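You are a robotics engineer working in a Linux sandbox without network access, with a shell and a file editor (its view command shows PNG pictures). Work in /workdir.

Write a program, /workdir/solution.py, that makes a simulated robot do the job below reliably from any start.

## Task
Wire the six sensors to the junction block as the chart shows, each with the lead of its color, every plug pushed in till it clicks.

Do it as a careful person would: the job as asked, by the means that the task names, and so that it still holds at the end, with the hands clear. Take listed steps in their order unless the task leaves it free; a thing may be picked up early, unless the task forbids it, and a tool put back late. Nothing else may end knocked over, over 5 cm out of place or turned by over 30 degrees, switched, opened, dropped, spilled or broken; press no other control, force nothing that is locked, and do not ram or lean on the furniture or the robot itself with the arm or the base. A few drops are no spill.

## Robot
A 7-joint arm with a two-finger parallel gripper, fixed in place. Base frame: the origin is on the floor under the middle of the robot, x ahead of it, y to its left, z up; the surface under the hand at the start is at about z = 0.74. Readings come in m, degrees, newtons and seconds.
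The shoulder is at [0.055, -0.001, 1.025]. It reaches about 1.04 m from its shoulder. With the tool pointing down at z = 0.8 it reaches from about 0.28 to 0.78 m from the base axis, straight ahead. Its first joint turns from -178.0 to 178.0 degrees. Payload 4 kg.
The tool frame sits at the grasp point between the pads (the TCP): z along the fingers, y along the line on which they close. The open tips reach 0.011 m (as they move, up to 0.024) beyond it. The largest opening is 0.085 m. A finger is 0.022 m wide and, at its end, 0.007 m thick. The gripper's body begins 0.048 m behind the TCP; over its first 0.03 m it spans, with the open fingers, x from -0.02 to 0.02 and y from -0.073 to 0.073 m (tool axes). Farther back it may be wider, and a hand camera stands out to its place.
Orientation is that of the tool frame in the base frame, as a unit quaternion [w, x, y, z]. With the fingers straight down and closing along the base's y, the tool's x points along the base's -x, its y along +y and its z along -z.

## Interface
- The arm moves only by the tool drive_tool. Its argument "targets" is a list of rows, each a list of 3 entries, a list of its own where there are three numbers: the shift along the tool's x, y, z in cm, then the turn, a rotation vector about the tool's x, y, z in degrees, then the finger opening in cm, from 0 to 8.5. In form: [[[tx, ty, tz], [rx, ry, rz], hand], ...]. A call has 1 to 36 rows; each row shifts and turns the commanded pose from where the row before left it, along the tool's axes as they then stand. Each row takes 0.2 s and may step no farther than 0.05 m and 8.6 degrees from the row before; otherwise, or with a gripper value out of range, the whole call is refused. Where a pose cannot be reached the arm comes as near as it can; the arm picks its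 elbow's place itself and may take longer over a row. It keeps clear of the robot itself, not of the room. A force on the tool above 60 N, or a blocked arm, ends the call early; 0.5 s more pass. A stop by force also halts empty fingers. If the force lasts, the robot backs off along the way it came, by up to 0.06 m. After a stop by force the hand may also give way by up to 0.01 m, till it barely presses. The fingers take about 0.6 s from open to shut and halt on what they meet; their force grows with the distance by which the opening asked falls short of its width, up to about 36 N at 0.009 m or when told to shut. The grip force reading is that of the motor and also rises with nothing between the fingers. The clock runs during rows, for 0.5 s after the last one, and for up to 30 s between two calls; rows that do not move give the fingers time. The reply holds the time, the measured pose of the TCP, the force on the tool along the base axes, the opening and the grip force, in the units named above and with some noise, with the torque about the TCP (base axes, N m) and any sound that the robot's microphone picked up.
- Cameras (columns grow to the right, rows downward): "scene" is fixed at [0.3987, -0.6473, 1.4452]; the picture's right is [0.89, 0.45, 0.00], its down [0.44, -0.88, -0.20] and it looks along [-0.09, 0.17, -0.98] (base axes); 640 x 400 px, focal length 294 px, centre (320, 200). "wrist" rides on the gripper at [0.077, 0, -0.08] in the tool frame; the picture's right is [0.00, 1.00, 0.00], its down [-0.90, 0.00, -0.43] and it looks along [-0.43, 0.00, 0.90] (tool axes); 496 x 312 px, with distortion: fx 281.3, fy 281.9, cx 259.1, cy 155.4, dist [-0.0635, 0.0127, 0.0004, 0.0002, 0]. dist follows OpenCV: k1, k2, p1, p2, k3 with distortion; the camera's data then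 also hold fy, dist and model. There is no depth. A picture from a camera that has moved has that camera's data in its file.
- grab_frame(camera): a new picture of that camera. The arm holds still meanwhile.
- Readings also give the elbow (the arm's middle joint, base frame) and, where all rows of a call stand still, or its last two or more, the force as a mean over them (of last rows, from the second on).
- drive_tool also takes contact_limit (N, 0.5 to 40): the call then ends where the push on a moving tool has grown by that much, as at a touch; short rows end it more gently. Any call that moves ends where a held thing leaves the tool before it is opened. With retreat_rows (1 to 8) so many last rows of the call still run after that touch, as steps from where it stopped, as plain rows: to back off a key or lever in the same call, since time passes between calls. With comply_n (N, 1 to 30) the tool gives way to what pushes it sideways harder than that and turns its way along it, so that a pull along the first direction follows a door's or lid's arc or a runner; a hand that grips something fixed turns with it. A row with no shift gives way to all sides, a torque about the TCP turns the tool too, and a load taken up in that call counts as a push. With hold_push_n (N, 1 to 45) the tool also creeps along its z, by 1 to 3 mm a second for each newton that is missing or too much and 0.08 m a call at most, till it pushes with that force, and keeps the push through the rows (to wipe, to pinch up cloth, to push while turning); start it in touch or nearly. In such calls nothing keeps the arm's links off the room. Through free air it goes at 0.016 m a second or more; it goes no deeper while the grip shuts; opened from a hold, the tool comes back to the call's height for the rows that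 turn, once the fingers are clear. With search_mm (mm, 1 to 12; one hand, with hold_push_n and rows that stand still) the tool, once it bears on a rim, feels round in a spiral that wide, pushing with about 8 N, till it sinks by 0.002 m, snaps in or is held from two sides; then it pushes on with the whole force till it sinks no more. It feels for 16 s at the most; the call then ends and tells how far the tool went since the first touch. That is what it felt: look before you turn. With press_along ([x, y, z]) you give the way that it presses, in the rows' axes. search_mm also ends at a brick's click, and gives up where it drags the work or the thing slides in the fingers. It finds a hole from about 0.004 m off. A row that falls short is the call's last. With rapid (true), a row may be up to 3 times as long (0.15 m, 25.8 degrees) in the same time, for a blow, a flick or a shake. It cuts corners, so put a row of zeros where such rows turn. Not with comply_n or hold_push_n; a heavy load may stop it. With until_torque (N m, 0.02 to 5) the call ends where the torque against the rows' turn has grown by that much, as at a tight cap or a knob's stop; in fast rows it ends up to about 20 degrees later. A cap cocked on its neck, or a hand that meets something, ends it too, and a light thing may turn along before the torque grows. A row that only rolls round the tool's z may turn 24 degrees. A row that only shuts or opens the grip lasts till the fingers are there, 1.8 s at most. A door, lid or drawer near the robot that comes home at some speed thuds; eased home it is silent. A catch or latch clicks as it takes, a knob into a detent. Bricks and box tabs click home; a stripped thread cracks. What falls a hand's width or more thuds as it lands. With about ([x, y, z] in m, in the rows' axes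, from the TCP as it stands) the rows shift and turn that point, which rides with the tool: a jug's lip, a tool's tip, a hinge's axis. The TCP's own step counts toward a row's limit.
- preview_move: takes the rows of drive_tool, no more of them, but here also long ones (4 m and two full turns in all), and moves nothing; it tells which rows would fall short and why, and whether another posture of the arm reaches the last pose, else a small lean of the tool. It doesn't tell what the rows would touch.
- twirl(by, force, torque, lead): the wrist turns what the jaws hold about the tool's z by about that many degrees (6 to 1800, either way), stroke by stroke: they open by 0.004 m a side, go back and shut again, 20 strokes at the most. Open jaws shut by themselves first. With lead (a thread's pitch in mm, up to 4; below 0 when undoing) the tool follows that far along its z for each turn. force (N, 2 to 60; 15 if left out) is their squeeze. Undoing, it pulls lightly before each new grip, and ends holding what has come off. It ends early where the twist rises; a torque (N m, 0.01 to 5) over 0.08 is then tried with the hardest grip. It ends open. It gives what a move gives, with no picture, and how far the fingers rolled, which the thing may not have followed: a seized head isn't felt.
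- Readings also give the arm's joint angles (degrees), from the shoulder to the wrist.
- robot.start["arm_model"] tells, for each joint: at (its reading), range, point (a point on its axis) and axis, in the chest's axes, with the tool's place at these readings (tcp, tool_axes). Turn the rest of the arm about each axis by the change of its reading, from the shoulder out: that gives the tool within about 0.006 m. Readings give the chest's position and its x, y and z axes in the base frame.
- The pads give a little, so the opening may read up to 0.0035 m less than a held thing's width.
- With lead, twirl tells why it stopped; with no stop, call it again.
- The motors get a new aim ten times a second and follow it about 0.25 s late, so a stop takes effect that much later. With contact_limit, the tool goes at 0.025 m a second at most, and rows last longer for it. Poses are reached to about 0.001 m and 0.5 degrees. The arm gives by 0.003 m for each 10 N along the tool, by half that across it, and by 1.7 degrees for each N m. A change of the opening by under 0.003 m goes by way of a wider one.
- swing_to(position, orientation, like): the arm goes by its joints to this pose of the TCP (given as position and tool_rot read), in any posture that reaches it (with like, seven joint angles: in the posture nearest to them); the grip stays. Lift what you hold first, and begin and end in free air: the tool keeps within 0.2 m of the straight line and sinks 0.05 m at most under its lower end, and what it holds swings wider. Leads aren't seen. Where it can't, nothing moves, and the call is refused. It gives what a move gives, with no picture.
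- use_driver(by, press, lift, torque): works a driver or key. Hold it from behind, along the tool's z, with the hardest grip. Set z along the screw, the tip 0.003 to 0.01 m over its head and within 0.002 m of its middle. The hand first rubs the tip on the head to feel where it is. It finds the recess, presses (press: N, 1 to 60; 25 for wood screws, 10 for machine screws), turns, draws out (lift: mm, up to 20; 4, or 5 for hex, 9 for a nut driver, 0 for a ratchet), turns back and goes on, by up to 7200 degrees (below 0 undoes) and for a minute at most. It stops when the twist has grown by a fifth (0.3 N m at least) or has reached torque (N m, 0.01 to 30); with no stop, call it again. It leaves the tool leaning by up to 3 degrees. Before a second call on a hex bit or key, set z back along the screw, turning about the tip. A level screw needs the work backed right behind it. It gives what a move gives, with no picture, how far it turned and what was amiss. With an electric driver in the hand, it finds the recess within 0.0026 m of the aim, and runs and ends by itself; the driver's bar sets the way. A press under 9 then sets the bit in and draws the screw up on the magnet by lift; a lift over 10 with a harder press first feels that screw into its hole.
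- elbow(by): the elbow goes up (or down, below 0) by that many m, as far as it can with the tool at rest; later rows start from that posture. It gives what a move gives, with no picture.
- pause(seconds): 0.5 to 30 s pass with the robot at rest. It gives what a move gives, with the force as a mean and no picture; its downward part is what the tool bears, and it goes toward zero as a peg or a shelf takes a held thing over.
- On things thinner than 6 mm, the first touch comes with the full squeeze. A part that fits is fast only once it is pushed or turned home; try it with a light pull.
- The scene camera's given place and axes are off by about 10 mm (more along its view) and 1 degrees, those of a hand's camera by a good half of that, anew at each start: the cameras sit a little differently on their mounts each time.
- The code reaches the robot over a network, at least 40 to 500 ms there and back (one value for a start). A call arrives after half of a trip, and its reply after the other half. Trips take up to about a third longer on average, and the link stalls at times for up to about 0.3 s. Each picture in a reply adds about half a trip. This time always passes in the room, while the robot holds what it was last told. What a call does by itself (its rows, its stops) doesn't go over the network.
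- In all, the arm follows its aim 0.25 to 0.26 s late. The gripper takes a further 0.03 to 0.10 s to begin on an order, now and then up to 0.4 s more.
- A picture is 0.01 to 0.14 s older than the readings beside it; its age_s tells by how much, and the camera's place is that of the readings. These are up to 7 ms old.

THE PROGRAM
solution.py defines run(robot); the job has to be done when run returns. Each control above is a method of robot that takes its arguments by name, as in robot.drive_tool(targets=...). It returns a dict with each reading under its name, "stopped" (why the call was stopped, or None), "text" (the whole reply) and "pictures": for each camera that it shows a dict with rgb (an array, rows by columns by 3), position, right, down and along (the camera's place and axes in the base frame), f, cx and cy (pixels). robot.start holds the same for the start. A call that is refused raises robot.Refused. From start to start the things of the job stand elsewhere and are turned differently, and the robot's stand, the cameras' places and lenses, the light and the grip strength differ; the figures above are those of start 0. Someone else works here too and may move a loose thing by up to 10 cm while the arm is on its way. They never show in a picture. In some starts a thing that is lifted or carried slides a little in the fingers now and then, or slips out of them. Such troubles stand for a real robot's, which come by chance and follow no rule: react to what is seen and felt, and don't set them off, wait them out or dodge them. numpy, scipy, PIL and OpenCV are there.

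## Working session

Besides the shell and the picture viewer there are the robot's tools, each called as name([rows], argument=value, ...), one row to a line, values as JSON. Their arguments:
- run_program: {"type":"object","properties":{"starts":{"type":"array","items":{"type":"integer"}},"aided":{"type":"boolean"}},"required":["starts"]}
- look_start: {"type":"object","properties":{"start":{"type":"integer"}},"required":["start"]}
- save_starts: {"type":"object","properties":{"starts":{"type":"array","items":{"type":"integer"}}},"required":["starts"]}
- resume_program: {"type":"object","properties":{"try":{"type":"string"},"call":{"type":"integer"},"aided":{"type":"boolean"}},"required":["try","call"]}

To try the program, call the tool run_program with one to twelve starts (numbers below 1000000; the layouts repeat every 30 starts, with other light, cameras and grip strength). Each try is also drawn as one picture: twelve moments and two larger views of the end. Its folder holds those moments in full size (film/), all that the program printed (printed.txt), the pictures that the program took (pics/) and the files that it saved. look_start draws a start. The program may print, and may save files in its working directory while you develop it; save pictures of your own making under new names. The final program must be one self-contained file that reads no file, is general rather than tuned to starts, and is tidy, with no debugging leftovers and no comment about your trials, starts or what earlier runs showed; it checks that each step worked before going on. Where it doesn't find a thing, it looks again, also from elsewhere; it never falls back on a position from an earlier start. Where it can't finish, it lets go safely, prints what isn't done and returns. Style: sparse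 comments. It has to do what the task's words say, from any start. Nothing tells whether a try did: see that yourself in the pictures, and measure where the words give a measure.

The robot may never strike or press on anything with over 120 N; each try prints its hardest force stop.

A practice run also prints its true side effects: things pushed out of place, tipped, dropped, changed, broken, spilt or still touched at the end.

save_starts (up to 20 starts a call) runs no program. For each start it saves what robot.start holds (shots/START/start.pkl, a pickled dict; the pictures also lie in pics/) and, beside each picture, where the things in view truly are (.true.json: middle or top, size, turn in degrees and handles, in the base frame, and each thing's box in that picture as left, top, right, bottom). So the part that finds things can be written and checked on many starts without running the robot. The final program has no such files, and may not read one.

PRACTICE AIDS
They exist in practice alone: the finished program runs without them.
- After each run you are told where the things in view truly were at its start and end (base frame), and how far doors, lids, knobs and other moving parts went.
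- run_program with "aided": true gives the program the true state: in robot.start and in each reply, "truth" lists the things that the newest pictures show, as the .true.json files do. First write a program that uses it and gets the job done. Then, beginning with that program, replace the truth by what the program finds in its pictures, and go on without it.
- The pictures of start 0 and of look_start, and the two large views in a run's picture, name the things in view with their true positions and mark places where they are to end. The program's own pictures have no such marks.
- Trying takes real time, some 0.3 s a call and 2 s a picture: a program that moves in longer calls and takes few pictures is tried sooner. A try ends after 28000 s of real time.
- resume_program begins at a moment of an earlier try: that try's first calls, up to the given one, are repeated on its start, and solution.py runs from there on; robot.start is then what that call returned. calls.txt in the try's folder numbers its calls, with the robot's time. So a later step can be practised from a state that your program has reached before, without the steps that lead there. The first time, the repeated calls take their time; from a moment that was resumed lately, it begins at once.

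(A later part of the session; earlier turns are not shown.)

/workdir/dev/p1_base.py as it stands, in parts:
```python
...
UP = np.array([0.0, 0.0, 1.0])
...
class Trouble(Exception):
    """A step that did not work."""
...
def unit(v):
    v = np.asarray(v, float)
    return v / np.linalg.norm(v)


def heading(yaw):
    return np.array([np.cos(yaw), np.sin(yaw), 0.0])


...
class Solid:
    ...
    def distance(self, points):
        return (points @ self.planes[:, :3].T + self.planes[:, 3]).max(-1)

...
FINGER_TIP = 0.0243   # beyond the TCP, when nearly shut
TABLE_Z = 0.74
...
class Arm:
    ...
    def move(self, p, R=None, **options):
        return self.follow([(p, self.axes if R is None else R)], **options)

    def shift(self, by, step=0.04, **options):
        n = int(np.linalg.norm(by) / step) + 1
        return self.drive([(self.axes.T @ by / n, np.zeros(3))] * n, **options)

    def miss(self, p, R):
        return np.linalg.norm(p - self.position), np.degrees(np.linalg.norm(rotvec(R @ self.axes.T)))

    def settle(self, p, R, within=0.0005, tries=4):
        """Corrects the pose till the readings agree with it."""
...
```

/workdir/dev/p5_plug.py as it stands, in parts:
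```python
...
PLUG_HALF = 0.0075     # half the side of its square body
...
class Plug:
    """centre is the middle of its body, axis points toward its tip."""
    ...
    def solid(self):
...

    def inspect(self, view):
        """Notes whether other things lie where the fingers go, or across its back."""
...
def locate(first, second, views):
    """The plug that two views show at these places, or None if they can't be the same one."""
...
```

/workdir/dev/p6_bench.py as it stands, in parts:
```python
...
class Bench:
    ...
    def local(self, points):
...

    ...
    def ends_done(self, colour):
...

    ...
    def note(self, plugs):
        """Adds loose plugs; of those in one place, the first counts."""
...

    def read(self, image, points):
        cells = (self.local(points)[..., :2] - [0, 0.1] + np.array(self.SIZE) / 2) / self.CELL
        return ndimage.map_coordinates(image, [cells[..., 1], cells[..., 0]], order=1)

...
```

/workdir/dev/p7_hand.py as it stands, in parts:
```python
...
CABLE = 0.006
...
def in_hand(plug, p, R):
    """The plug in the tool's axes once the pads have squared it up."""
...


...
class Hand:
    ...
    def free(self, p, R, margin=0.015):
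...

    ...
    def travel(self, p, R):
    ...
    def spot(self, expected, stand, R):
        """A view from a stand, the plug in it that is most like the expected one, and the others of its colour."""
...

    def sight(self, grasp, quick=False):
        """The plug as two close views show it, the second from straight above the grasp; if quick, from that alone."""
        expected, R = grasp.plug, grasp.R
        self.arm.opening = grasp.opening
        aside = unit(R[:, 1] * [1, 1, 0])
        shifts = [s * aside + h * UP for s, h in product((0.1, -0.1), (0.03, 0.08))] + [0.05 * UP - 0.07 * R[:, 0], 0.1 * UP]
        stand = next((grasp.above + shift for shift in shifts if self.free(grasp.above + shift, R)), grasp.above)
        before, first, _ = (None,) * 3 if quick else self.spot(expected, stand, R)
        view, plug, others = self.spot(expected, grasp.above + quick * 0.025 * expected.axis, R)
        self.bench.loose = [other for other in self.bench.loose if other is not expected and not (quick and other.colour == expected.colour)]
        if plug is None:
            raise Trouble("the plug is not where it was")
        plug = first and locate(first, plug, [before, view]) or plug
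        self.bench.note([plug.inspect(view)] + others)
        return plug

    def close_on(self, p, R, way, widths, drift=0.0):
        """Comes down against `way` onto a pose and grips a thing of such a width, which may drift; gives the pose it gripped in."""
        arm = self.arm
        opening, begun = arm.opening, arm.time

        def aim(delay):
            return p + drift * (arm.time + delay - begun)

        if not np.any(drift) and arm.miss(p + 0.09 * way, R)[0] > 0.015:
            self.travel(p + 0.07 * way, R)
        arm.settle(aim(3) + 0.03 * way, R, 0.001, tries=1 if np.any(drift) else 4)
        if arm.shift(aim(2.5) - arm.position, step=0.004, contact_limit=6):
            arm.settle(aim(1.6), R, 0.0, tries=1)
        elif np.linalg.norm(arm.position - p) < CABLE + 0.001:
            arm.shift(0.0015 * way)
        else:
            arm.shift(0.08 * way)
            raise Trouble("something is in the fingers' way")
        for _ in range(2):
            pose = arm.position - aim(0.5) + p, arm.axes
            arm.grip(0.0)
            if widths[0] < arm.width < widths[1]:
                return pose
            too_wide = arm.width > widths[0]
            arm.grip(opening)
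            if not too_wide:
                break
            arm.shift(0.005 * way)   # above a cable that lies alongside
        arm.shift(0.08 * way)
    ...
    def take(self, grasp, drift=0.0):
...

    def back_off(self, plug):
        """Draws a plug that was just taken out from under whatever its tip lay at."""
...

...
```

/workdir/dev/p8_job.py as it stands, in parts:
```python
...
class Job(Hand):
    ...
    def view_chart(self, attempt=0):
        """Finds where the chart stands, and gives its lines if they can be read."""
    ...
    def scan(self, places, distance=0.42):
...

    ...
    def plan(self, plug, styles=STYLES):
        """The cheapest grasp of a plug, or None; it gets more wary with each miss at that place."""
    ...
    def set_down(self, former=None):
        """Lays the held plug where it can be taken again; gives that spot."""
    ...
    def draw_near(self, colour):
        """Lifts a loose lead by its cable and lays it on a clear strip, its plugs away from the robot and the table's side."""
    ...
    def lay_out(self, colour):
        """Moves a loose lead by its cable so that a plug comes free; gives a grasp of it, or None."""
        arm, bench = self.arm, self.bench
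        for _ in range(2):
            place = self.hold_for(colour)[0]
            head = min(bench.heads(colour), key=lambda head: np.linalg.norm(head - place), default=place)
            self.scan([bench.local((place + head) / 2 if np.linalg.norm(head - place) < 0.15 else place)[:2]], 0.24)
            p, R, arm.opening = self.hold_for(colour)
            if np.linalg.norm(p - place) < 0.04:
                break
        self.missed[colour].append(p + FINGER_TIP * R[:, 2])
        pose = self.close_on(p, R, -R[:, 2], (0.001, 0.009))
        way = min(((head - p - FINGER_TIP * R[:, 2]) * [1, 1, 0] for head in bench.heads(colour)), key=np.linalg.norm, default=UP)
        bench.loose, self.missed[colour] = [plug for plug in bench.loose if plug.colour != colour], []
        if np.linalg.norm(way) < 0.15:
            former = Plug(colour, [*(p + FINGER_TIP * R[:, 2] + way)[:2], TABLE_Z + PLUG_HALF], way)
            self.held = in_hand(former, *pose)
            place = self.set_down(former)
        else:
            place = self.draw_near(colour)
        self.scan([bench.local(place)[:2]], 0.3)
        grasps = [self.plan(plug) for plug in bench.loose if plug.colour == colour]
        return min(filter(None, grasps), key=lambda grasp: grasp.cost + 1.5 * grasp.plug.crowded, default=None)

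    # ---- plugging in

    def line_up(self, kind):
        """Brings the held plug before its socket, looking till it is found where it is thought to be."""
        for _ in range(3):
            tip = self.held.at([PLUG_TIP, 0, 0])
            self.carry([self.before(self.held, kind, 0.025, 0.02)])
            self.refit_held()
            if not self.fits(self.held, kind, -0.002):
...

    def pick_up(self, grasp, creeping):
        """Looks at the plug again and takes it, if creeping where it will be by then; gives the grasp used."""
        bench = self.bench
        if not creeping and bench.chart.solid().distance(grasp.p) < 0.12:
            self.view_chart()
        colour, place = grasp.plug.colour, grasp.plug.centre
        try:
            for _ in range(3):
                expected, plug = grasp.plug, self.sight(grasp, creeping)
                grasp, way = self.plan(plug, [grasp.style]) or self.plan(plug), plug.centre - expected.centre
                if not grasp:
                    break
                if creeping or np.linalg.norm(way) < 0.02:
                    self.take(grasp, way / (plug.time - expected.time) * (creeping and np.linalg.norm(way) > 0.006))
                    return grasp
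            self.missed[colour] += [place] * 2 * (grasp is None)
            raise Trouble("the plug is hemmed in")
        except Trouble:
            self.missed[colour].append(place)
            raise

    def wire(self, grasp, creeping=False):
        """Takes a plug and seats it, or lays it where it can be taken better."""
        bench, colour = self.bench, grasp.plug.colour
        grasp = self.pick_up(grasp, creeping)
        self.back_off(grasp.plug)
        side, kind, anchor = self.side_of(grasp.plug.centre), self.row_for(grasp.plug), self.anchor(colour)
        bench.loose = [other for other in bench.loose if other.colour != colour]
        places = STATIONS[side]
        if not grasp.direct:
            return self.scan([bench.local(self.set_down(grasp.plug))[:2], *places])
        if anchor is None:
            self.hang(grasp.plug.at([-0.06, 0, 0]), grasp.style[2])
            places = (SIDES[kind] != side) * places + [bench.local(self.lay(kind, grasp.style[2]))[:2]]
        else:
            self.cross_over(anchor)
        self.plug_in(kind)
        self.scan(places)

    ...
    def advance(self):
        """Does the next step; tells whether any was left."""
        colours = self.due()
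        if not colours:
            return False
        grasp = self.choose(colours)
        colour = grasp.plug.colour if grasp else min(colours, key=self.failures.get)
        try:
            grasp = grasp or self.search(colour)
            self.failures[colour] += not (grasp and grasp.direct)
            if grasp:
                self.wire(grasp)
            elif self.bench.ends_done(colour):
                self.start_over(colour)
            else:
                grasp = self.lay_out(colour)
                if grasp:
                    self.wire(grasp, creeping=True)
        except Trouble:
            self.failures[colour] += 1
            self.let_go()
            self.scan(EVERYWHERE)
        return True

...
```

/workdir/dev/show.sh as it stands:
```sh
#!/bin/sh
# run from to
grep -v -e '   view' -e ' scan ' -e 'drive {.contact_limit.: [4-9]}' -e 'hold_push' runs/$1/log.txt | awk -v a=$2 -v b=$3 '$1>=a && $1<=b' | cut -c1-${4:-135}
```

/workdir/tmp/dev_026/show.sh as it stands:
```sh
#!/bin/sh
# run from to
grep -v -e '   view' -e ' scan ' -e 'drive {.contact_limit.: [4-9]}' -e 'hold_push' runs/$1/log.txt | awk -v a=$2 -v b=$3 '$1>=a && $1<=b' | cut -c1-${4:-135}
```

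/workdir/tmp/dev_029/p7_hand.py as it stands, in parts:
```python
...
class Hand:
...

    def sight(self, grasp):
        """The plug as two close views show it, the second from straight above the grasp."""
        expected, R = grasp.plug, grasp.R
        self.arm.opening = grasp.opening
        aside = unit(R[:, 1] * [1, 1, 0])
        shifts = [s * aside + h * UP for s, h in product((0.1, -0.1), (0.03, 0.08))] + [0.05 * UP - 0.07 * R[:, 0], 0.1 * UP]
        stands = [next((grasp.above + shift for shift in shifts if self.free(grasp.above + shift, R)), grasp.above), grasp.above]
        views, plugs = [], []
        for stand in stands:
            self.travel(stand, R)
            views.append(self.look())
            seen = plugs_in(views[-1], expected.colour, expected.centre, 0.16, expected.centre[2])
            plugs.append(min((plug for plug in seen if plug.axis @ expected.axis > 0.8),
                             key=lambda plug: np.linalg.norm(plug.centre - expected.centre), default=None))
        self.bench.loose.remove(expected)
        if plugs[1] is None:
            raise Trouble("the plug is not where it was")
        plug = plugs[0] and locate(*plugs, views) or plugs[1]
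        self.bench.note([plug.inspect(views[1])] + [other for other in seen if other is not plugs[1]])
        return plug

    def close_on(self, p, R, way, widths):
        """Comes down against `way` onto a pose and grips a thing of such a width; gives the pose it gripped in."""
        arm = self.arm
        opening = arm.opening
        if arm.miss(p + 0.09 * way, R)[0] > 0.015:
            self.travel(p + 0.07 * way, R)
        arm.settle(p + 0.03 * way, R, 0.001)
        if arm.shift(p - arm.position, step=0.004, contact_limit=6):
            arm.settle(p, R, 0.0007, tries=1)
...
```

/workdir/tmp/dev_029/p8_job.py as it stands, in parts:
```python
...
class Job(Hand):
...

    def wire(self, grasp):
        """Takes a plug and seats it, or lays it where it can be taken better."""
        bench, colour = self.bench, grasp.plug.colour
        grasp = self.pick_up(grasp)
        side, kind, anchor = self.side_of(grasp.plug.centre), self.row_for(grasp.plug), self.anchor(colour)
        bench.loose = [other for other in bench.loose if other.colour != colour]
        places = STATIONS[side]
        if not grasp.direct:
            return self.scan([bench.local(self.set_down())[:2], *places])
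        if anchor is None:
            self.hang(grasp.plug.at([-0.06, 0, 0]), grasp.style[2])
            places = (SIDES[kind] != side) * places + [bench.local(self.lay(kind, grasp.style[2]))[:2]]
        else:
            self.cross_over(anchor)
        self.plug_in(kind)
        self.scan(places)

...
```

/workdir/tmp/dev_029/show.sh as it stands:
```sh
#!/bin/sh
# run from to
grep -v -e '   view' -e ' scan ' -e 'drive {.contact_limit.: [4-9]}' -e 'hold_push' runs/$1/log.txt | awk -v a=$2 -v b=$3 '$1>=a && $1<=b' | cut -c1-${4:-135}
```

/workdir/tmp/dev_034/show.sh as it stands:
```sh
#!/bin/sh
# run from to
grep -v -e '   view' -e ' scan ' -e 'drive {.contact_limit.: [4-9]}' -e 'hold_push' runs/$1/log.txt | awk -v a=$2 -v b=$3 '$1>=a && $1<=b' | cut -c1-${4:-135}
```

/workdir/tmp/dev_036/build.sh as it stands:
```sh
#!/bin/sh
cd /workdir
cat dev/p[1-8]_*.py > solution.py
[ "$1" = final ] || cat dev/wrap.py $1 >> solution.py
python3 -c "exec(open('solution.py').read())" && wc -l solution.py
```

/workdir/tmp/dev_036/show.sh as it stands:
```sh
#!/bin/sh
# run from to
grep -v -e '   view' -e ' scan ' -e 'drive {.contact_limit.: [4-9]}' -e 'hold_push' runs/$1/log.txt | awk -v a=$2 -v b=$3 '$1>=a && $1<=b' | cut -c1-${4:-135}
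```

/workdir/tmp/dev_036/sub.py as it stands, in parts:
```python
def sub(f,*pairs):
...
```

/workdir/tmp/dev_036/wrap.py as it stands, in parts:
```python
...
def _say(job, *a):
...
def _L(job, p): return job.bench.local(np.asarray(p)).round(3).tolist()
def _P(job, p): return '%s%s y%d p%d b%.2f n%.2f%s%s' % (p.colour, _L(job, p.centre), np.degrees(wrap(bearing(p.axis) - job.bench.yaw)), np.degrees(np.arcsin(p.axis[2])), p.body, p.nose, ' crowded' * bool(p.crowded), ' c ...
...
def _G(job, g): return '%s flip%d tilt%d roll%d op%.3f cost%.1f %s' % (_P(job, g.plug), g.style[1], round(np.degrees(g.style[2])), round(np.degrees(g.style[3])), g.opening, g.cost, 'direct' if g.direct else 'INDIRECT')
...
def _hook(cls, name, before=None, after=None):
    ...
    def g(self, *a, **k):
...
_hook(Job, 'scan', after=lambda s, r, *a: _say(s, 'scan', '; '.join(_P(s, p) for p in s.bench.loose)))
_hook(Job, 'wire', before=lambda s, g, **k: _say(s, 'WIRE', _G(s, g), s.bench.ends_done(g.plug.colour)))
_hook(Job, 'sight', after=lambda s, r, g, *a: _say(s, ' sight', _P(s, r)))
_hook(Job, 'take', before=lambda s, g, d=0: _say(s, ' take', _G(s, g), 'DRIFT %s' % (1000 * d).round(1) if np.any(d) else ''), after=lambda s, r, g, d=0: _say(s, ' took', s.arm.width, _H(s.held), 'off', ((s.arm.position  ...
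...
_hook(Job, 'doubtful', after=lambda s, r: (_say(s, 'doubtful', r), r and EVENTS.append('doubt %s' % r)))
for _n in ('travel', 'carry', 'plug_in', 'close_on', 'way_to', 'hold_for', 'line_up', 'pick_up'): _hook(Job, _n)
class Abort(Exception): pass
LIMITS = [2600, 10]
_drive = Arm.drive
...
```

```bash
cd /workdir; dev/show.sh 040_start202 700 1130 200; echo;  dev/show.sh 040_start202 1590 1900 200; echo; dev/show.sh 040_start194 990 1520 170
```

```text
 706.0  pushed True ['snap'] off [ 0.2  0.7 -1. ]
 727.0 WIRE yellow[-0.594, -0.12, 0.007] y104 p0 b0.58 n0.47 flip1 tilt0 roll0 op0.026 cost0.0 direct ['S']
 737.6 !! TROUBLE in sight the plug is not where it was | None | w 0.0258 [-0.594, -0.12, 0.115] 
 759.3 SEARCH yellow
 790.2 START OVER yellow
 790.2  take yellow[-0.25, -0.025, 0.041] y0 p0 b0.00 n0.00 flip1 tilt0 roll0 op0.026 cost0.0 INDIRECT 
 805.2  took 0.0153 c[-0.1, -0.0, 18.0] pitch0.0 yaw0.0 off [ 0.6 -0.7 -0.4]
 809.2      drive {'contact_limit': 20} stop= heard=pop F=[-0.2, -0.7, -0.2] w=0.0153 j= 
 849.0  laid [-0.38, -0.05, 0.0]
 857.3  refit c[0.3, 0.0, 18.2] pitch0.4 yaw-0.2 0.0149
 869.5  pushed True ['snap'] off [-0.4  1.5  0.7]
 880.5 WIRE yellow[-0.407, -0.051, 0.007] y60 p0 b0.97 n0.75 crowded flip1 tilt0 roll0 op0.026 cost0.0 direct ['S']
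 890.7  sight yellow[-0.406, -0.053, 0.007] y59 p0 b0.95 n0.81 crowded
 890.7  take yellow[-0.406, -0.053, 0.007] y59 p0 b0.95 n0.81 crowded flip1 tilt0 roll0 op0.026 cost0.0 direct 
 907.1 !! TROUBLE in close_on the fingers caught too much | None | w 0.0256 [-0.406, -0.055, 0.116] 
 928.7 WIRE yellow[-0.408, -0.051, 0.007] y60 p0 b0.98 n0.78 crowded flip1 tilt0 roll0 op0.026 cost2.0 direct ['S']
 942.2  sight yellow[-0.407, -0.052, 0.007] y60 p0 b0.95 n0.79 crowded
 942.2  take yellow[-0.407, -0.052, 0.007] y60 p0 b0.95 n0.79 crowded flip1 tilt0 roll0 op0.026 cost2.0 direct 
 959.1 !! TROUBLE in close_on the fingers missed | None | w 0.026 [-0.406, -0.053, 0.114] 
 979.5 SEARCH yellow
1009.6 START OVER yellow
1009.6  take yellow[-0.25, -0.025, 0.041] y0 p0 b0.00 n0.00 flip1 tilt0 roll0 op0.026 cost0.0 INDIRECT 
1024.9  took 0.0152 c[-0.9, -0.0, 18.7] pitch0.0 yaw0.0 off [ 0.2 -0.8  0.1]
1028.8      drive {'contact_limit': 20} stop= heard=pop F=[0.6, 0.7, 0.5] w=0.0152 j= 
1085.1  laid [0.38, -0.03, 0.0]
1093.8  refit c[-0.3, -0.1, 19.1] pitch-1.0 yaw-0.1 0.0149
1105.8  pushed True ['snap'] off [-0.2  1.3 -0.4]
1116.2 WIRE yellow[0.34, -0.056, 0.007] y-94 p0 b0.97 n0.80 flip1 tilt0 roll0 op0.026 cost0.0 direct ['X']
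1123.9  sight yellow[0.34, -0.055, 0.007] y-95 p0 b0.96 n0.86
1123.9  take yellow[0.34, -0.055, 0.007] y-95 p0 b0.96 n0.86 flip1 tilt0 roll0 op0.026 cost0.0 direct 

1602.0 SEARCH white
1632.3 DRAG white
1632.3  hold [0.312, 0.259, 0.027] 0.026
1635.8  hold [0.312, 0.259, 0.027] 0.026
1646.5  draw near
1698.4 WIRE white[0.358, 0.202, 0.007] y26 p0 b0.90 n0.75 flip1 tilt20 roll0 op0.026 cost0.7 direct []
1703.2  sight white[0.36, 0.263, 0.007] y21 p0 b0.94 n0.84
1703.2  take white[0.36, 0.263, 0.007] y21 p0 b0.94 n0.84 flip1 tilt30 roll0 op0.026 cost1.0 direct DRIFT [ 8.7 -9.5  0. ]
1709.4 !! TROUBLE in close_on something is in the fingers' way | None | w 0.033 [0.386, 0.242, 0.122] 
1733.8 SEARCH white
1769.3 DRAG white
1769.3  hold [0.409, 0.282, 0.028] 0.026
1772.9  hold [0.412, 0.286, 0.028] 0.026
1783.1  draw near
1838.3 WIRE white[0.358, 0.171, 0.007] y34 p0 b0.87 n0.79 flip1 tilt10 roll0 op0.026 cost0.3 direct []
1844.9  sight white[0.354, 0.18, 0.007] y35 p0 b0.90 n0.86
1844.9  take white[0.354, 0.18, 0.007] y35 p0 b0.90 n0.86 flip1 tilt10 roll0 op0.026 cost0.3 direct DRIFT [ 1.4 -0.6  0. ]
1852.1  took 0.0153 c[0.6, -0.0, 19.7] pitch10.3 yaw-0.0 off [ 7.6 -3.6  0.1]
1890.5  laid [0.41, -0.02, 0.0]
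1898.8  refit c[-8.8, -0.1, 17.6] pitch8.7 yaw-0.2 0.0148

 992.1 WIRE orange[0.386, 0.343, 0.007] y0 p0 b0.93 n0.00 flip1 tilt40 roll0 op0.026 cost3.3 INDIRECT []
1011.3  sight orange[0.386, 0.343, 0.007] y0 p0 b0.95 n0.73
1011.3  take orange[0.386, 0.343, 0.007] y0 p0 b0.95 n0.73 flip1 tilt40 roll0 op0.026 cost3.3 INDIRECT 
1019.5  took 0.0152 c[-3.7, -0.0, 22.1] pitch40.1 yaw0.0 off [ 0.3 -0.4 -0.4]
1034.9  set down [0.28, 0.2, 0.0]
1045.6 WIRE orange[0.276, 0.203, 0.007] y68 p0 b0.91 n0.67 flip1 tilt0 roll0 op0.026 cost0.0 direct []
1057.6  sight orange[0.276, 0.203, 0.007] y68 p0 b0.93 n0.86
1057.6  take orange[0.276, 0.203, 0.007] y68 p0 b0.93 n0.86 flip1 tilt0 roll0 op0.026 cost0.0 direct 
1067.2  took 0.0155 c[0.2, 0.0, 18.5] pitch0.1 yaw0.0 off [-0.2 -0.2  0.1]
1124.2  laid [-0.41, -0.02, 0.0]
1132.4  refit c[-1.5, -0.2, 18.4] pitch-2.6 yaw0.4 0.0148
1160.3  pushed True ['snap'] off [0.6 0.1 1.4]
1182.1 WIRE orange[-0.321, 0.022, 0.007] y19 p0 b0.85 n0.68 flip1 tilt0 roll-16 op0.021 cost3.1 direct ['S']
1202.7  sight orange[-0.321, 0.023, 0.007] y20 p0 b0.93 n0.85
1202.7  take orange[-0.321, 0.023, 0.007] y20 p0 b0.93 n0.85 flip1 tilt0 roll-16 op0.021 cost3.1 direct 
1211.8  took 0.0162 c[-0.0, 0.0, 23.4] pitch0.0 yaw-0.0 off [0.3 1.  0.8]
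1242.0  refit c[0.4, -0.5, 23.4] pitch0.5 yaw0.4 0.015
1253.9  pushed True ['snap'] off [-0.6  2.5  2. ]
1267.1 SEARCH red
1316.8 DRAG red
1316.8  hold [-0.418, 0.202, 0.027] 0.026
1325.5  hold [-0.415, 0.203, 0.027] 0.026
1359.3  set down [-0.4, 0.1, 0.0]
1364.7 SEARCH red
1410.6 DRAG red
1410.6  hold [-0.392, 0.132, 0.025] 0.014
1431.0  hold [-0.389, 0.131, 0.025] 0.014
1454.8  set down [-0.42, 0.14, 0.0]
1458.6 WIRE red[-0.406, 0.154, 0.007] y-48 p0 b0.93 n0.76 crowded flip1 tilt20 roll16 op0.021 cost5.4 direct []
1466.5  sight red[-0.406, 0.155, 0.007] y-48 p0 b0.92 n0.82
1466.5  take red[-0.406, 0.155, 0.007] y-48 p0 b0.92 n0.82 flip1 tilt20 roll16 op0.021 cost2.9 direct 
1474.3  took 0.0162 c[-3.1, 0.0, 26.0] pitch20.3 yaw0.0 off [ 0.2 -0.4  1.6]
```

```bash
cd /workdir/dev; python3 - <<'EOF'
from sub import sub
sub('p7_hand.py',
('''    def sight(self, grasp, quick=False):''','''    def close_on('''),
'''    def sight(self, grasp):
        """The plug as two close views show it, the second from straight above the grasp."""
        expected, R = grasp.plug, grasp.R
        self.arm.opening = grasp.opening
        aside = unit(R[:, 1] * [1, 1, 0])
        shifts = [s * aside + h * UP for s, h in product((0.1, -0.1), (0.03, 0.08))] + [0.05 * UP - 0.07 * R[:, 0], 0.1 * UP]
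        stand = next((grasp.above + shift for shift in shifts if self.free(grasp.above + shift, R)), grasp.above)
        before, first, _ = self.spot(expected, stand, R)
        view, plug, others = self.spot(expected, grasp.above, R)
        self.bench.loose = [other for other in self.bench.loose if other is not expected]
        if plug is None:
            raise Trouble("the plug is not where it was")
        plug = first and locate(first, plug, [before, view]) or plug
        self.bench.note([plug.inspect(view)] + others)
        return plug

    def glance(self, grasp, ahead, height):
        """The plug as one view shows it, taken from where it is heading."""
        self.arm.opening = grasp.opening
        stands = (grasp.p + share * ahead - height * grasp.R[:, 2] for share in (1, 0.5, 0))
        stand = next((stand for stand in stands if self.free(stand, grasp.R, 0.002)), grasp.above)
        view, plug, others = self.spot(grasp.plug, stand, grasp.R)
        self.bench.forget(grasp.plug.colour)
        if plug is None:
            raise Trouble("the plug is not where it was")
        self.bench.note([plug.inspect(view)] + others)
        return plug

''',
('''        opening, begun = arm.opening, arm.time
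''','''            arm.shift(0.0015 * way)
'''),
'''        opening, begun = arm.opening, arm.time
        if not np.any(drift):
            if arm.miss(p + 0.09 * way, R)[0] > 0.015:
                self.travel(p + 0.07 * way, R)
            arm.settle(p + 0.03 * way, R, 0.001)
        if arm.move(p + CLOSING * drift, R if np.any(drift) else None, step=0.004, contact_limit=6):
            arm.settle(p, R, 0.0, tries=not np.any(drift))
        elif (arm.position - p - CLOSING * drift) @ way < CABLE + 0.001:
''',
'''            pose = arm.position - aim(0.5) + p, arm.axes
''','''            pose = arm.position - (arm.time + 0.5 - begun) * drift, arm.axes
''',
'''ALOFT = ''','''CLOSING = 3.4       # seconds from a last look at a creeping plug to the grip
ALOFT = ''')
sub('p6_bench.py','''    def read(self, image, points):
''','''    def forget(self, colour):
        self.loose = [plug for plug in self.loose if plug.colour != colour]

    def read(self, image, points):
''')
sub('p8_job.py',
'''        """Moves a loose lead by its cable so that a plug comes free; gives a grasp of it, or None."""
''','''        """Moves a loose lead by its cable so that a plug comes free; gives the place to look for it."""
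''',
('''        bench.loose, self.missed[colour] = [plug for plug in bench.loose if plug.colour != colour], []
''','''    # ---- plugging in'''),
'''        bench.forget(colour)
        self.missed[colour] = []
        if np.linalg.norm(way) > 0.15:
            return self.draw_near(colour)
        former = Plug(colour, [*(p + FINGER_TIP * R[:, 2] + way)[:2], TABLE_Z + PLUG_HALF], way)
        self.held = in_hand(former, *pose)
        return self.set_down(former)

    # ---- picking up

    def pick_up(self, grasp):
        """Looks at the plug again and takes it; gives the grasp used."""
        colour, place = grasp.plug.colour, grasp.plug.centre
        if self.bench.chart.solid().distance(grasp.p) < 0.12:
            self.view_chart()
        try:
            for _ in range(3):
                expected, plug = grasp.plug, self.sight(grasp)
                grasp = self.plan(plug, [grasp.style]) or self.plan(plug)
                if not grasp:
                    break
                if np.linalg.norm(plug.centre - expected.centre) < 0.02:
                    self.take(grasp)
                    return grasp
            self.missed[colour] += [place] * 2 * (grasp is None)
            raise Trouble("the plug is hemmed in")
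        except Trouble:
            self.missed[colour].append(place)
            raise

    def chase(self, grasp):
        """Comes down on a plug that may be creeping, looking at each step, and takes it; gives the grasp used."""
        ahead = 0.025 * grasp.plug.axis
        for height in (0.09, 0.03, 0.03, 0.03):
            expected, plug = grasp.plug, self.glance(grasp, ahead, height)
            way = plug.centre - expected.centre
            drift = way / (plug.time - expected.time) * (np.linalg.norm(way) > 0.003)
            grasp, ahead = self.plan(plug, [grasp.style]) or self.plan(plug), 3 * drift
            if not grasp:
                break
            off, askew = self.arm.miss(grasp.p - 0.03 * grasp.R[:, 2], grasp.R)
            if not drift.any() or off < 0.018 and askew < 20:
                self.take(grasp, drift * self.free(grasp.p + CLOSING * drift, grasp.R, 0.0))
                return grasp
        raise Trouble("the plug got away")

    def catch(self, colour, place):
        """Takes a plug of a lead that was just moved, before it can creep far; gives the grasp used, or None."""
        for _ in range(3):
            self.scan([self.bench.local(place)[:2]], 0.3)
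            grasps = [self.plan(plug) for plug in self.bench.loose if plug.colour == colour]
            grasp = min(filter(None, grasps), key=lambda grasp: grasp.cost + 1.5 * grasp.plug.crowded, default=None)
            if not grasp:
                break
            with suppress(Trouble):
                return self.chase(grasp)
            place = self.arm.position + self.arm.axes @ [0, 0, 0.08]
            self.missed[colour].append(grasp.plug.centre)
        return None

''',
('''    def pick_up(self, grasp, creeping):''','''        self.back_off('''),
'''    def wire(self, grasp):
        """Seats the plug that was just taken, or lays it where it can be taken better."""
        bench, colour = self.bench, grasp.plug.colour
''',
'''        bench.loose = [other for other in bench.loose if other.colour != colour]
        places = ''','''        bench.forget(colour)
        places = ''',
'''        bench.loose = [other for other in bench.loose if other.colour != colour]
        self.missed''','''        bench.forget(colour)
        self.missed''',
'''                self.wire(grasp)
''','''                self.wire(self.pick_up(grasp))
''',
'''                grasp = self.lay_out(colour)
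                if grasp:
                    self.wire(grasp, creeping=True)
''','''                grasp = self.catch(colour, self.lay_out(colour))
                if grasp:
                    self.wire(grasp)
''')
sub('wrap.py',"""_hook(Job, 'wire', before=lambda s, g, **k: _say(s, 'WIRE', _G(s, g), s.bench.ends_done(g.plug.colour)))
""","""for _n in ('pick_up', 'chase'): _hook(Job, _n, before=lambda s, g, **k: _say(s, 'WIRE', _G(s, g), s.bench.ends_done(g.plug.colour)))
_hook(Job, 'glance', after=lambda s, r, g, *a: _say(s, ' glance', _P(s, r), 'hand', _L(s, s.arm.position)))
_hook(Job, 'back_off')
""","'line_up', 'pick_up')","'line_up', 'wire')","LIMITS = [2600, 10]","LIMITS = [3300, 24]")
EOF
sed -n '/def close_on/,/def holds/p' p7_hand.py; cd ..; dev/build.sh; grep -n -e ' 11[67][0-9]\.' runs/040_start207/calls.txt | tr '\n' ';'; grep -n -e ' 11[6-9][0-9]\.' runs/040_start184/calls.txt | tr '\n' ';'
```

```text
    def close_on(self, p, R, way, widths, drift=0.0):
        """Comes down against `way` onto a pose and grips a thing of such a width, which may drift; gives the pose it gripped in."""
        arm = self.arm
        opening, begun = arm.opening, arm.time
        if not np.any(drift):
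            if arm.miss(p + 0.09 * way, R)[0] > 0.015:
                self.travel(p + 0.07 * way, R)
            arm.settle(p + 0.03 * way, R, 0.001)
        if arm.move(p + CLOSING * drift, R if np.any(drift) else None, step=0.004, contact_limit=6):
            arm.settle(p, R, 0.0, tries=not np.any(drift))
        elif (arm.position - p - CLOSING * drift) @ way < CABLE + 0.001:
            arm.shift(0.0015 * way)
        else:
            arm.shift(0.08 * way)
            raise Trouble("something is in the fingers' way")
        for _ in range(2):
            pose = arm.position - (arm.time + 0.5 - begun) * drift, arm.axes
            arm.grip(0.0)
            if widths[0] < arm.width < widths[1]:
                return pose
            too_wide = arm.width > widths[0]
            arm.grip(opening)
            if not too_wide:
                break
            arm.shift(0.005 * way)   # above a cable that lies alongside
        arm.shift(0.08 * way)
        raise Trouble("the fingers caught too much") if too_wide else Empty("the fingers missed")

    def take(self, grasp, drift=0.0):
        solids = self.obstacles() + [plug.solid() for plug in self.bench.loose if plug is not grasp.plug]
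        wider = (opening for opening in (0.05, 0.04, 0.033) if np.any(drift) and self.room(grasp.sweep(), opening, solids).min() > 0.005)
        self.arm.opening = next(wider, grasp.opening)
        widest = 0.0175 if grasp.plug.crowded else 0.0225   # it may stand on an edge
        self.held = in_hand(grasp.plug, *self.close_on(grasp.p, grasp.R, -grasp.R[:, 2], (0.012, widest), drift))

    def back_off(self, plug):
        """Draws a plug that was just taken out from under whatever its tip lay at."""
        over_tip = plug.at([PLUG_TIP, 0, 0.025])
        solid = min(self.bench.fixtures(), key=lambda solid: solid.distance(over_tip))
        if solid.distance(over_tip) < 0.006:
            self.carry([(self.arm.position + 0.016 * solid.outward(over_tip) + 0.002 * UP, self.arm.axes)])

    def holds(self):
1946 solution.py
496:496 1167.3 s drive_tool;497:497 1169.1 s drive_tool;498:498 1170.3 s drive_tool;499:499 1171.5 s drive_tool;500:500 1173.5 s drive_tool;501:501 1174.3 s drive_tool;502:502 1174.4 s grab_frame;503:503 1179.4 s drive_tool;462:462 1160.8 s drive_tool;463:463 1161.7 s drive_tool;464:464 1162.0 s grab_frame;465:465 1164.6 s drive_tool;466:466 1165.5 s drive_tool;467:467 1165.7 s grab_frame;468:468 1168.0 s drive_tool;469:469 1169.0 s drive_tool;470:470 1169.2 s grab_frame;471:471 1173.1 s drive_tool;472:472 1174.6 s drive_tool;473:473 1176.9 s drive_tool;474:474 1178.1 s drive_tool;475:475 1179.4 s drive_tool;476:476 1188.6 s drive_tool;477:477 1190.3 s drive_tool;478:478 1191.7 s drive_tool;479:479 1193.0 s drive_tool;480:480 1195.8 s drive_tool;481:481 1196.8 s drive_tool;482:482 1197.0 s grab_frame;
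```

```bash
cd /workdir; ls; ls dev; wc -l dev/p*.py solution.py; cat dev/build.sh; cat dev/wrap.py
```

```text
dev
mont.py
pics
runs
shots
solution.py
start0
tmp
build.sh
e1.py
e2.py
e3.py
e4.py
e5.py
e6.py
e7.py
e8.py
e9.py
env.py
landings.py
layouts.py
lg.py
lib0.py
m1.py
m2.py
m3.py
m4.py
m5.py
mkfast.py
mont.py
moves.py
p1_base.py
p2_view.py
p3_rail.py
p4_chart.py
p5_plug.py
p6_bench.py
p7_hand.py
p8_job.py
show.py
show.sh
sub.py
t1.py
t10.py
t11.py
t12.py
t13.py
t14.py
t15.py
t16.py
t17.py
t18.py
t19.py
t2.py
t20.py
t21.py
t3.py
t4.py
t5.py
t6.py
t7.py
t8.py
t9.py
top.py
tops.py
toy
wrap.py
x_crawl.py
x_fast.py
x_foot.py
x_land.py
x_lay.py
x_model.py
x_neck.py
x_short.py
x_switch.py
x_unplug.py
x_watch.py
   289 dev/p1_base.py
   163 dev/p2_view.py
   162 dev/p3_rail.py
    93 dev/p4_chart.py
   176 dev/p5_plug.py
   134 dev/p6_bench.py
   246 dev/p7_hand.py
   597 dev/p8_job.py
  1946 solution.py
  3806 total
#!/bin/sh
cd /workdir
cat dev/p[1-8]_*.py > solution.py
[ "$1" = final ] || cat dev/wrap.py $1 >> solution.py
python3 -c "exec(open('solution.py').read())" && wc -l solution.py


# ======== development logging
import pickle, time, functools, traceback
LOG = dict(views=[], lines=[], maps=[])
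def _say(job, *a):
    line = '%6.1f ' % job.arm.reply.get('time_s', 0) + ' '.join(str(x) for x in a)
    LOG['lines'].append(line)
def _L(job, p): return job.bench.local(np.asarray(p)).round(3).tolist()
def _P(job, p): return '%s%s y%d p%d b%.2f n%.2f%s%s' % (p.colour, _L(job, p.centre), np.degrees(wrap(bearing(p.axis) - job.bench.yaw)), np.degrees(np.arcsin(p.axis[2])), p.body, p.nose, ' crowded' * bool(p.crowded), ' covered' * bool(p.covered))
def _H(h): return 'c%s pitch%.1f yaw%.1f' % ((h.centre * 1000).round(1).tolist(), np.degrees(np.arcsin(h.axis[2])), np.degrees(np.arcsin(h.axis[1])))
def _G(job, g): return '%s flip%d tilt%d roll%d op%.3f cost%.1f %s' % (_P(job, g.plug), g.style[1], round(np.degrees(g.style[2])), round(np.degrees(g.style[3])), g.opening, g.cost, 'direct' if g.direct else 'INDIRECT')
EVENTS = []
def _hook(cls, name, before=None, after=None):
    f = getattr(cls, name)
    @functools.wraps(f)
    def g(self, *a, **k):
        if before: before(self, *a, **k)
        try:
            r = f(self, *a, **k)
        except Trouble as t:
            if not hasattr(t, 'said'):
                t.said = 1
                _say(self, '!! TROUBLE in', name, t, '|', self.arm.reply.get('stopped'), '| w', self.arm.width, _L(self, self.arm.position) if self.bench else '', self.arm.reply['text'][-150:] if 'reach' in self.arm.reply['text'] else '')
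                EVENTS.append('%d:%s:%s' % (self.arm.reply.get('time_s', 0), name, t))
            raise
        if after: after(self, r, *a, **k)
        return r
    setattr(cls, name, g)
_grab = Hand.look
def _look(self, solids=None):
    import inspect
    v = _grab(self, solids)
    tag = '/'.join(f.function for f in inspect.stack()[1:5] if f.function not in ('g', '<listcomp>', 'look_at'))
    LOG['views'].append((tag, self.arm.reply['time_s'], dict(rgb=cv2.imencode('.jpg', v.rgb, [1, 97, cv2.IMWRITE_JPEG_SAMPLING_FACTOR, cv2.IMWRITE_JPEG_SAMPLING_FACTOR_444])[1], **{k: x for k, x in v.__dict__.items() if k not in ('maps', 'clear', 'rgb')}),
                         self.held and self.held.__dict__, list(self.bench.seated) if self.bench else []))
    _say(self, '   view', len(LOG['views']) - 1, tag, np.degrees(self.arm.joints).round().astype(int).tolist())
    return v
Hand.look = _look
_hook(Job, 'prepare', after=lambda s, r: (_say(s, 'prepared', s.wiring, s.mount.round(4)), LOG.update(mount=s.mount, rows=[r.values for r in s.bench.rows.values()], chart=(s.bench.chart.foot, s.bench.chart.yaw), wiring=s.wiring)))
_hook(Job, 'measure_rows', after=lambda s, r, a: r or EVENTS.append('survey failed'))
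_hook(Job, 'scan', after=lambda s, r, *a: _say(s, 'scan', '; '.join(_P(s, p) for p in s.bench.loose)))
for _n in ('pick_up', 'chase'): _hook(Job, _n, before=lambda s, g, **k: _say(s, 'WIRE', _G(s, g), s.bench.ends_done(g.plug.colour)))
_hook(Job, 'glance', after=lambda s, r, g, *a: _say(s, ' glance', _P(s, r), 'hand', _L(s, s.arm.position)))
_hook(Job, 'back_off')
_hook(Job, 'sight', after=lambda s, r, g, *a: _say(s, ' sight', _P(s, r)))
_hook(Job, 'take', before=lambda s, g, d=0: _say(s, ' take', _G(s, g), 'DRIFT %s' % (1000 * d).round(1) if np.any(d) else ''), after=lambda s, r, g, d=0: _say(s, ' took', s.arm.width, _H(s.held), 'off', ((s.arm.position - g.p) * 1000).round(1)))
_hook(Job, 'lay', after=lambda s, r, *a: _say(s, ' laid', _L(s, r)))
_hook(Job, 'start_over', before=lambda s, c: (_say(s, 'START OVER', c), EVENTS.append('%d:over %s' % (s.arm.reply['time_s'], c))))
_hook(Job, 'refit_held', after=lambda s, r: _say(s, ' refit', _H(s.held), s.arm.width))
def _pushed(s, r, kind):
    r = s.arm.clicked()
    _say(s, ' pushed', r, s.arm.sounds, 'off', (1000 * (s.bench.local(s.arm.position) - s.bench.local(s.before(s.held, kind, SEATED - PLUG_TIP)[0]))).round(1))
    if not r or not s.arm.sounds: EVENTS.append('%d:push %s %s' % (s.arm.reply['time_s'], r, s.arm.sounds))
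_hook(Job, 'push_home', after=_pushed)
_hook(Job, 'stays', after=lambda s, r, k: r or _say(s, ' did not stay'))
_hook(Job, 'reseat', before=lambda s, *a: (_say(s, 'RESEAT', a), EVENTS.append('%d:reseat' % s.arm.reply['time_s'])))
_hook(Job, 'set_down', after=lambda s, r, *a: (_say(s, ' set down', _L(s, r)), EVENTS.append('%d:setdown' % s.arm.reply['time_s'])))
_hook(Job, 'search', before=lambda s, c: (_say(s, 'SEARCH', c), EVENTS.append('%d:search %s' % (s.arm.reply['time_s'], c))))
_hook(Job, 'lay_out', before=lambda s, c: (_say(s, 'DRAG', c), EVENTS.append('%d:drag %s' % (s.arm.reply['time_s'], c))))
_hook(Job, 'hold_for', after=lambda s, r, c: _say(s, ' hold', _L(s, r[0]), r[2]))
_hook(Job, 'draw_near', before=lambda s, c: (_say(s, ' draw near'), EVENTS.append('near')))
_hook(Job, 'doubtful', after=lambda s, r: (_say(s, 'doubtful', r), r and EVENTS.append('doubt %s' % r)))
for _n in ('travel', 'carry', 'plug_in', 'close_on', 'way_to', 'hold_for', 'line_up', 'wire'): _hook(Job, _n)
class Abort(Exception): pass
LIMITS = [3300, 24]
_drive = Arm.drive
def _drv(self, rows, rest=0, **o):
    if self.reply.get('time_s', 0) > LIMITS[0] or sum(e.count(':') > 1 for e in EVENTS) > LIMITS[1]: raise Abort()
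    r = _drive(self, rows, rest, **o)
    if not r or 'hold_push_n' in o or self.reply.get('heard'):
        LOG['lines'].append('%6.1f      drive %s stop=%s heard=%s F=%s w=%s j=%s %s' % (self.reply['time_s'], {k: round(float(v)) for k, v in o.items() if k != 'press_along'}, str(self.reply['stopped'])[11:45], self.reply.get('heard'), self.force.tolist(), self.width, self.reply['joint angles'] if not r and not o else '', self.reply.get('the tool went since the first touch', '')))
    return r
Arm.drive = _drv
_run = run
def run(robot):
    t0 = time.process_time()
    try:
        _run(robot)
    except Abort:
        print('ABORTED')
    except Exception:
        print(traceback.format_exc()[-900:])
    print('cpu %.0f views %d' % (time.process_time() - t0, len(LOG['views'])), LOG['lines'][-1][:7], EVENTS)
    open('log.txt', 'w').write('\n'.join(LOG['lines']))
    pickle.dump(LOG, open('log.pkl', 'wb'))
```

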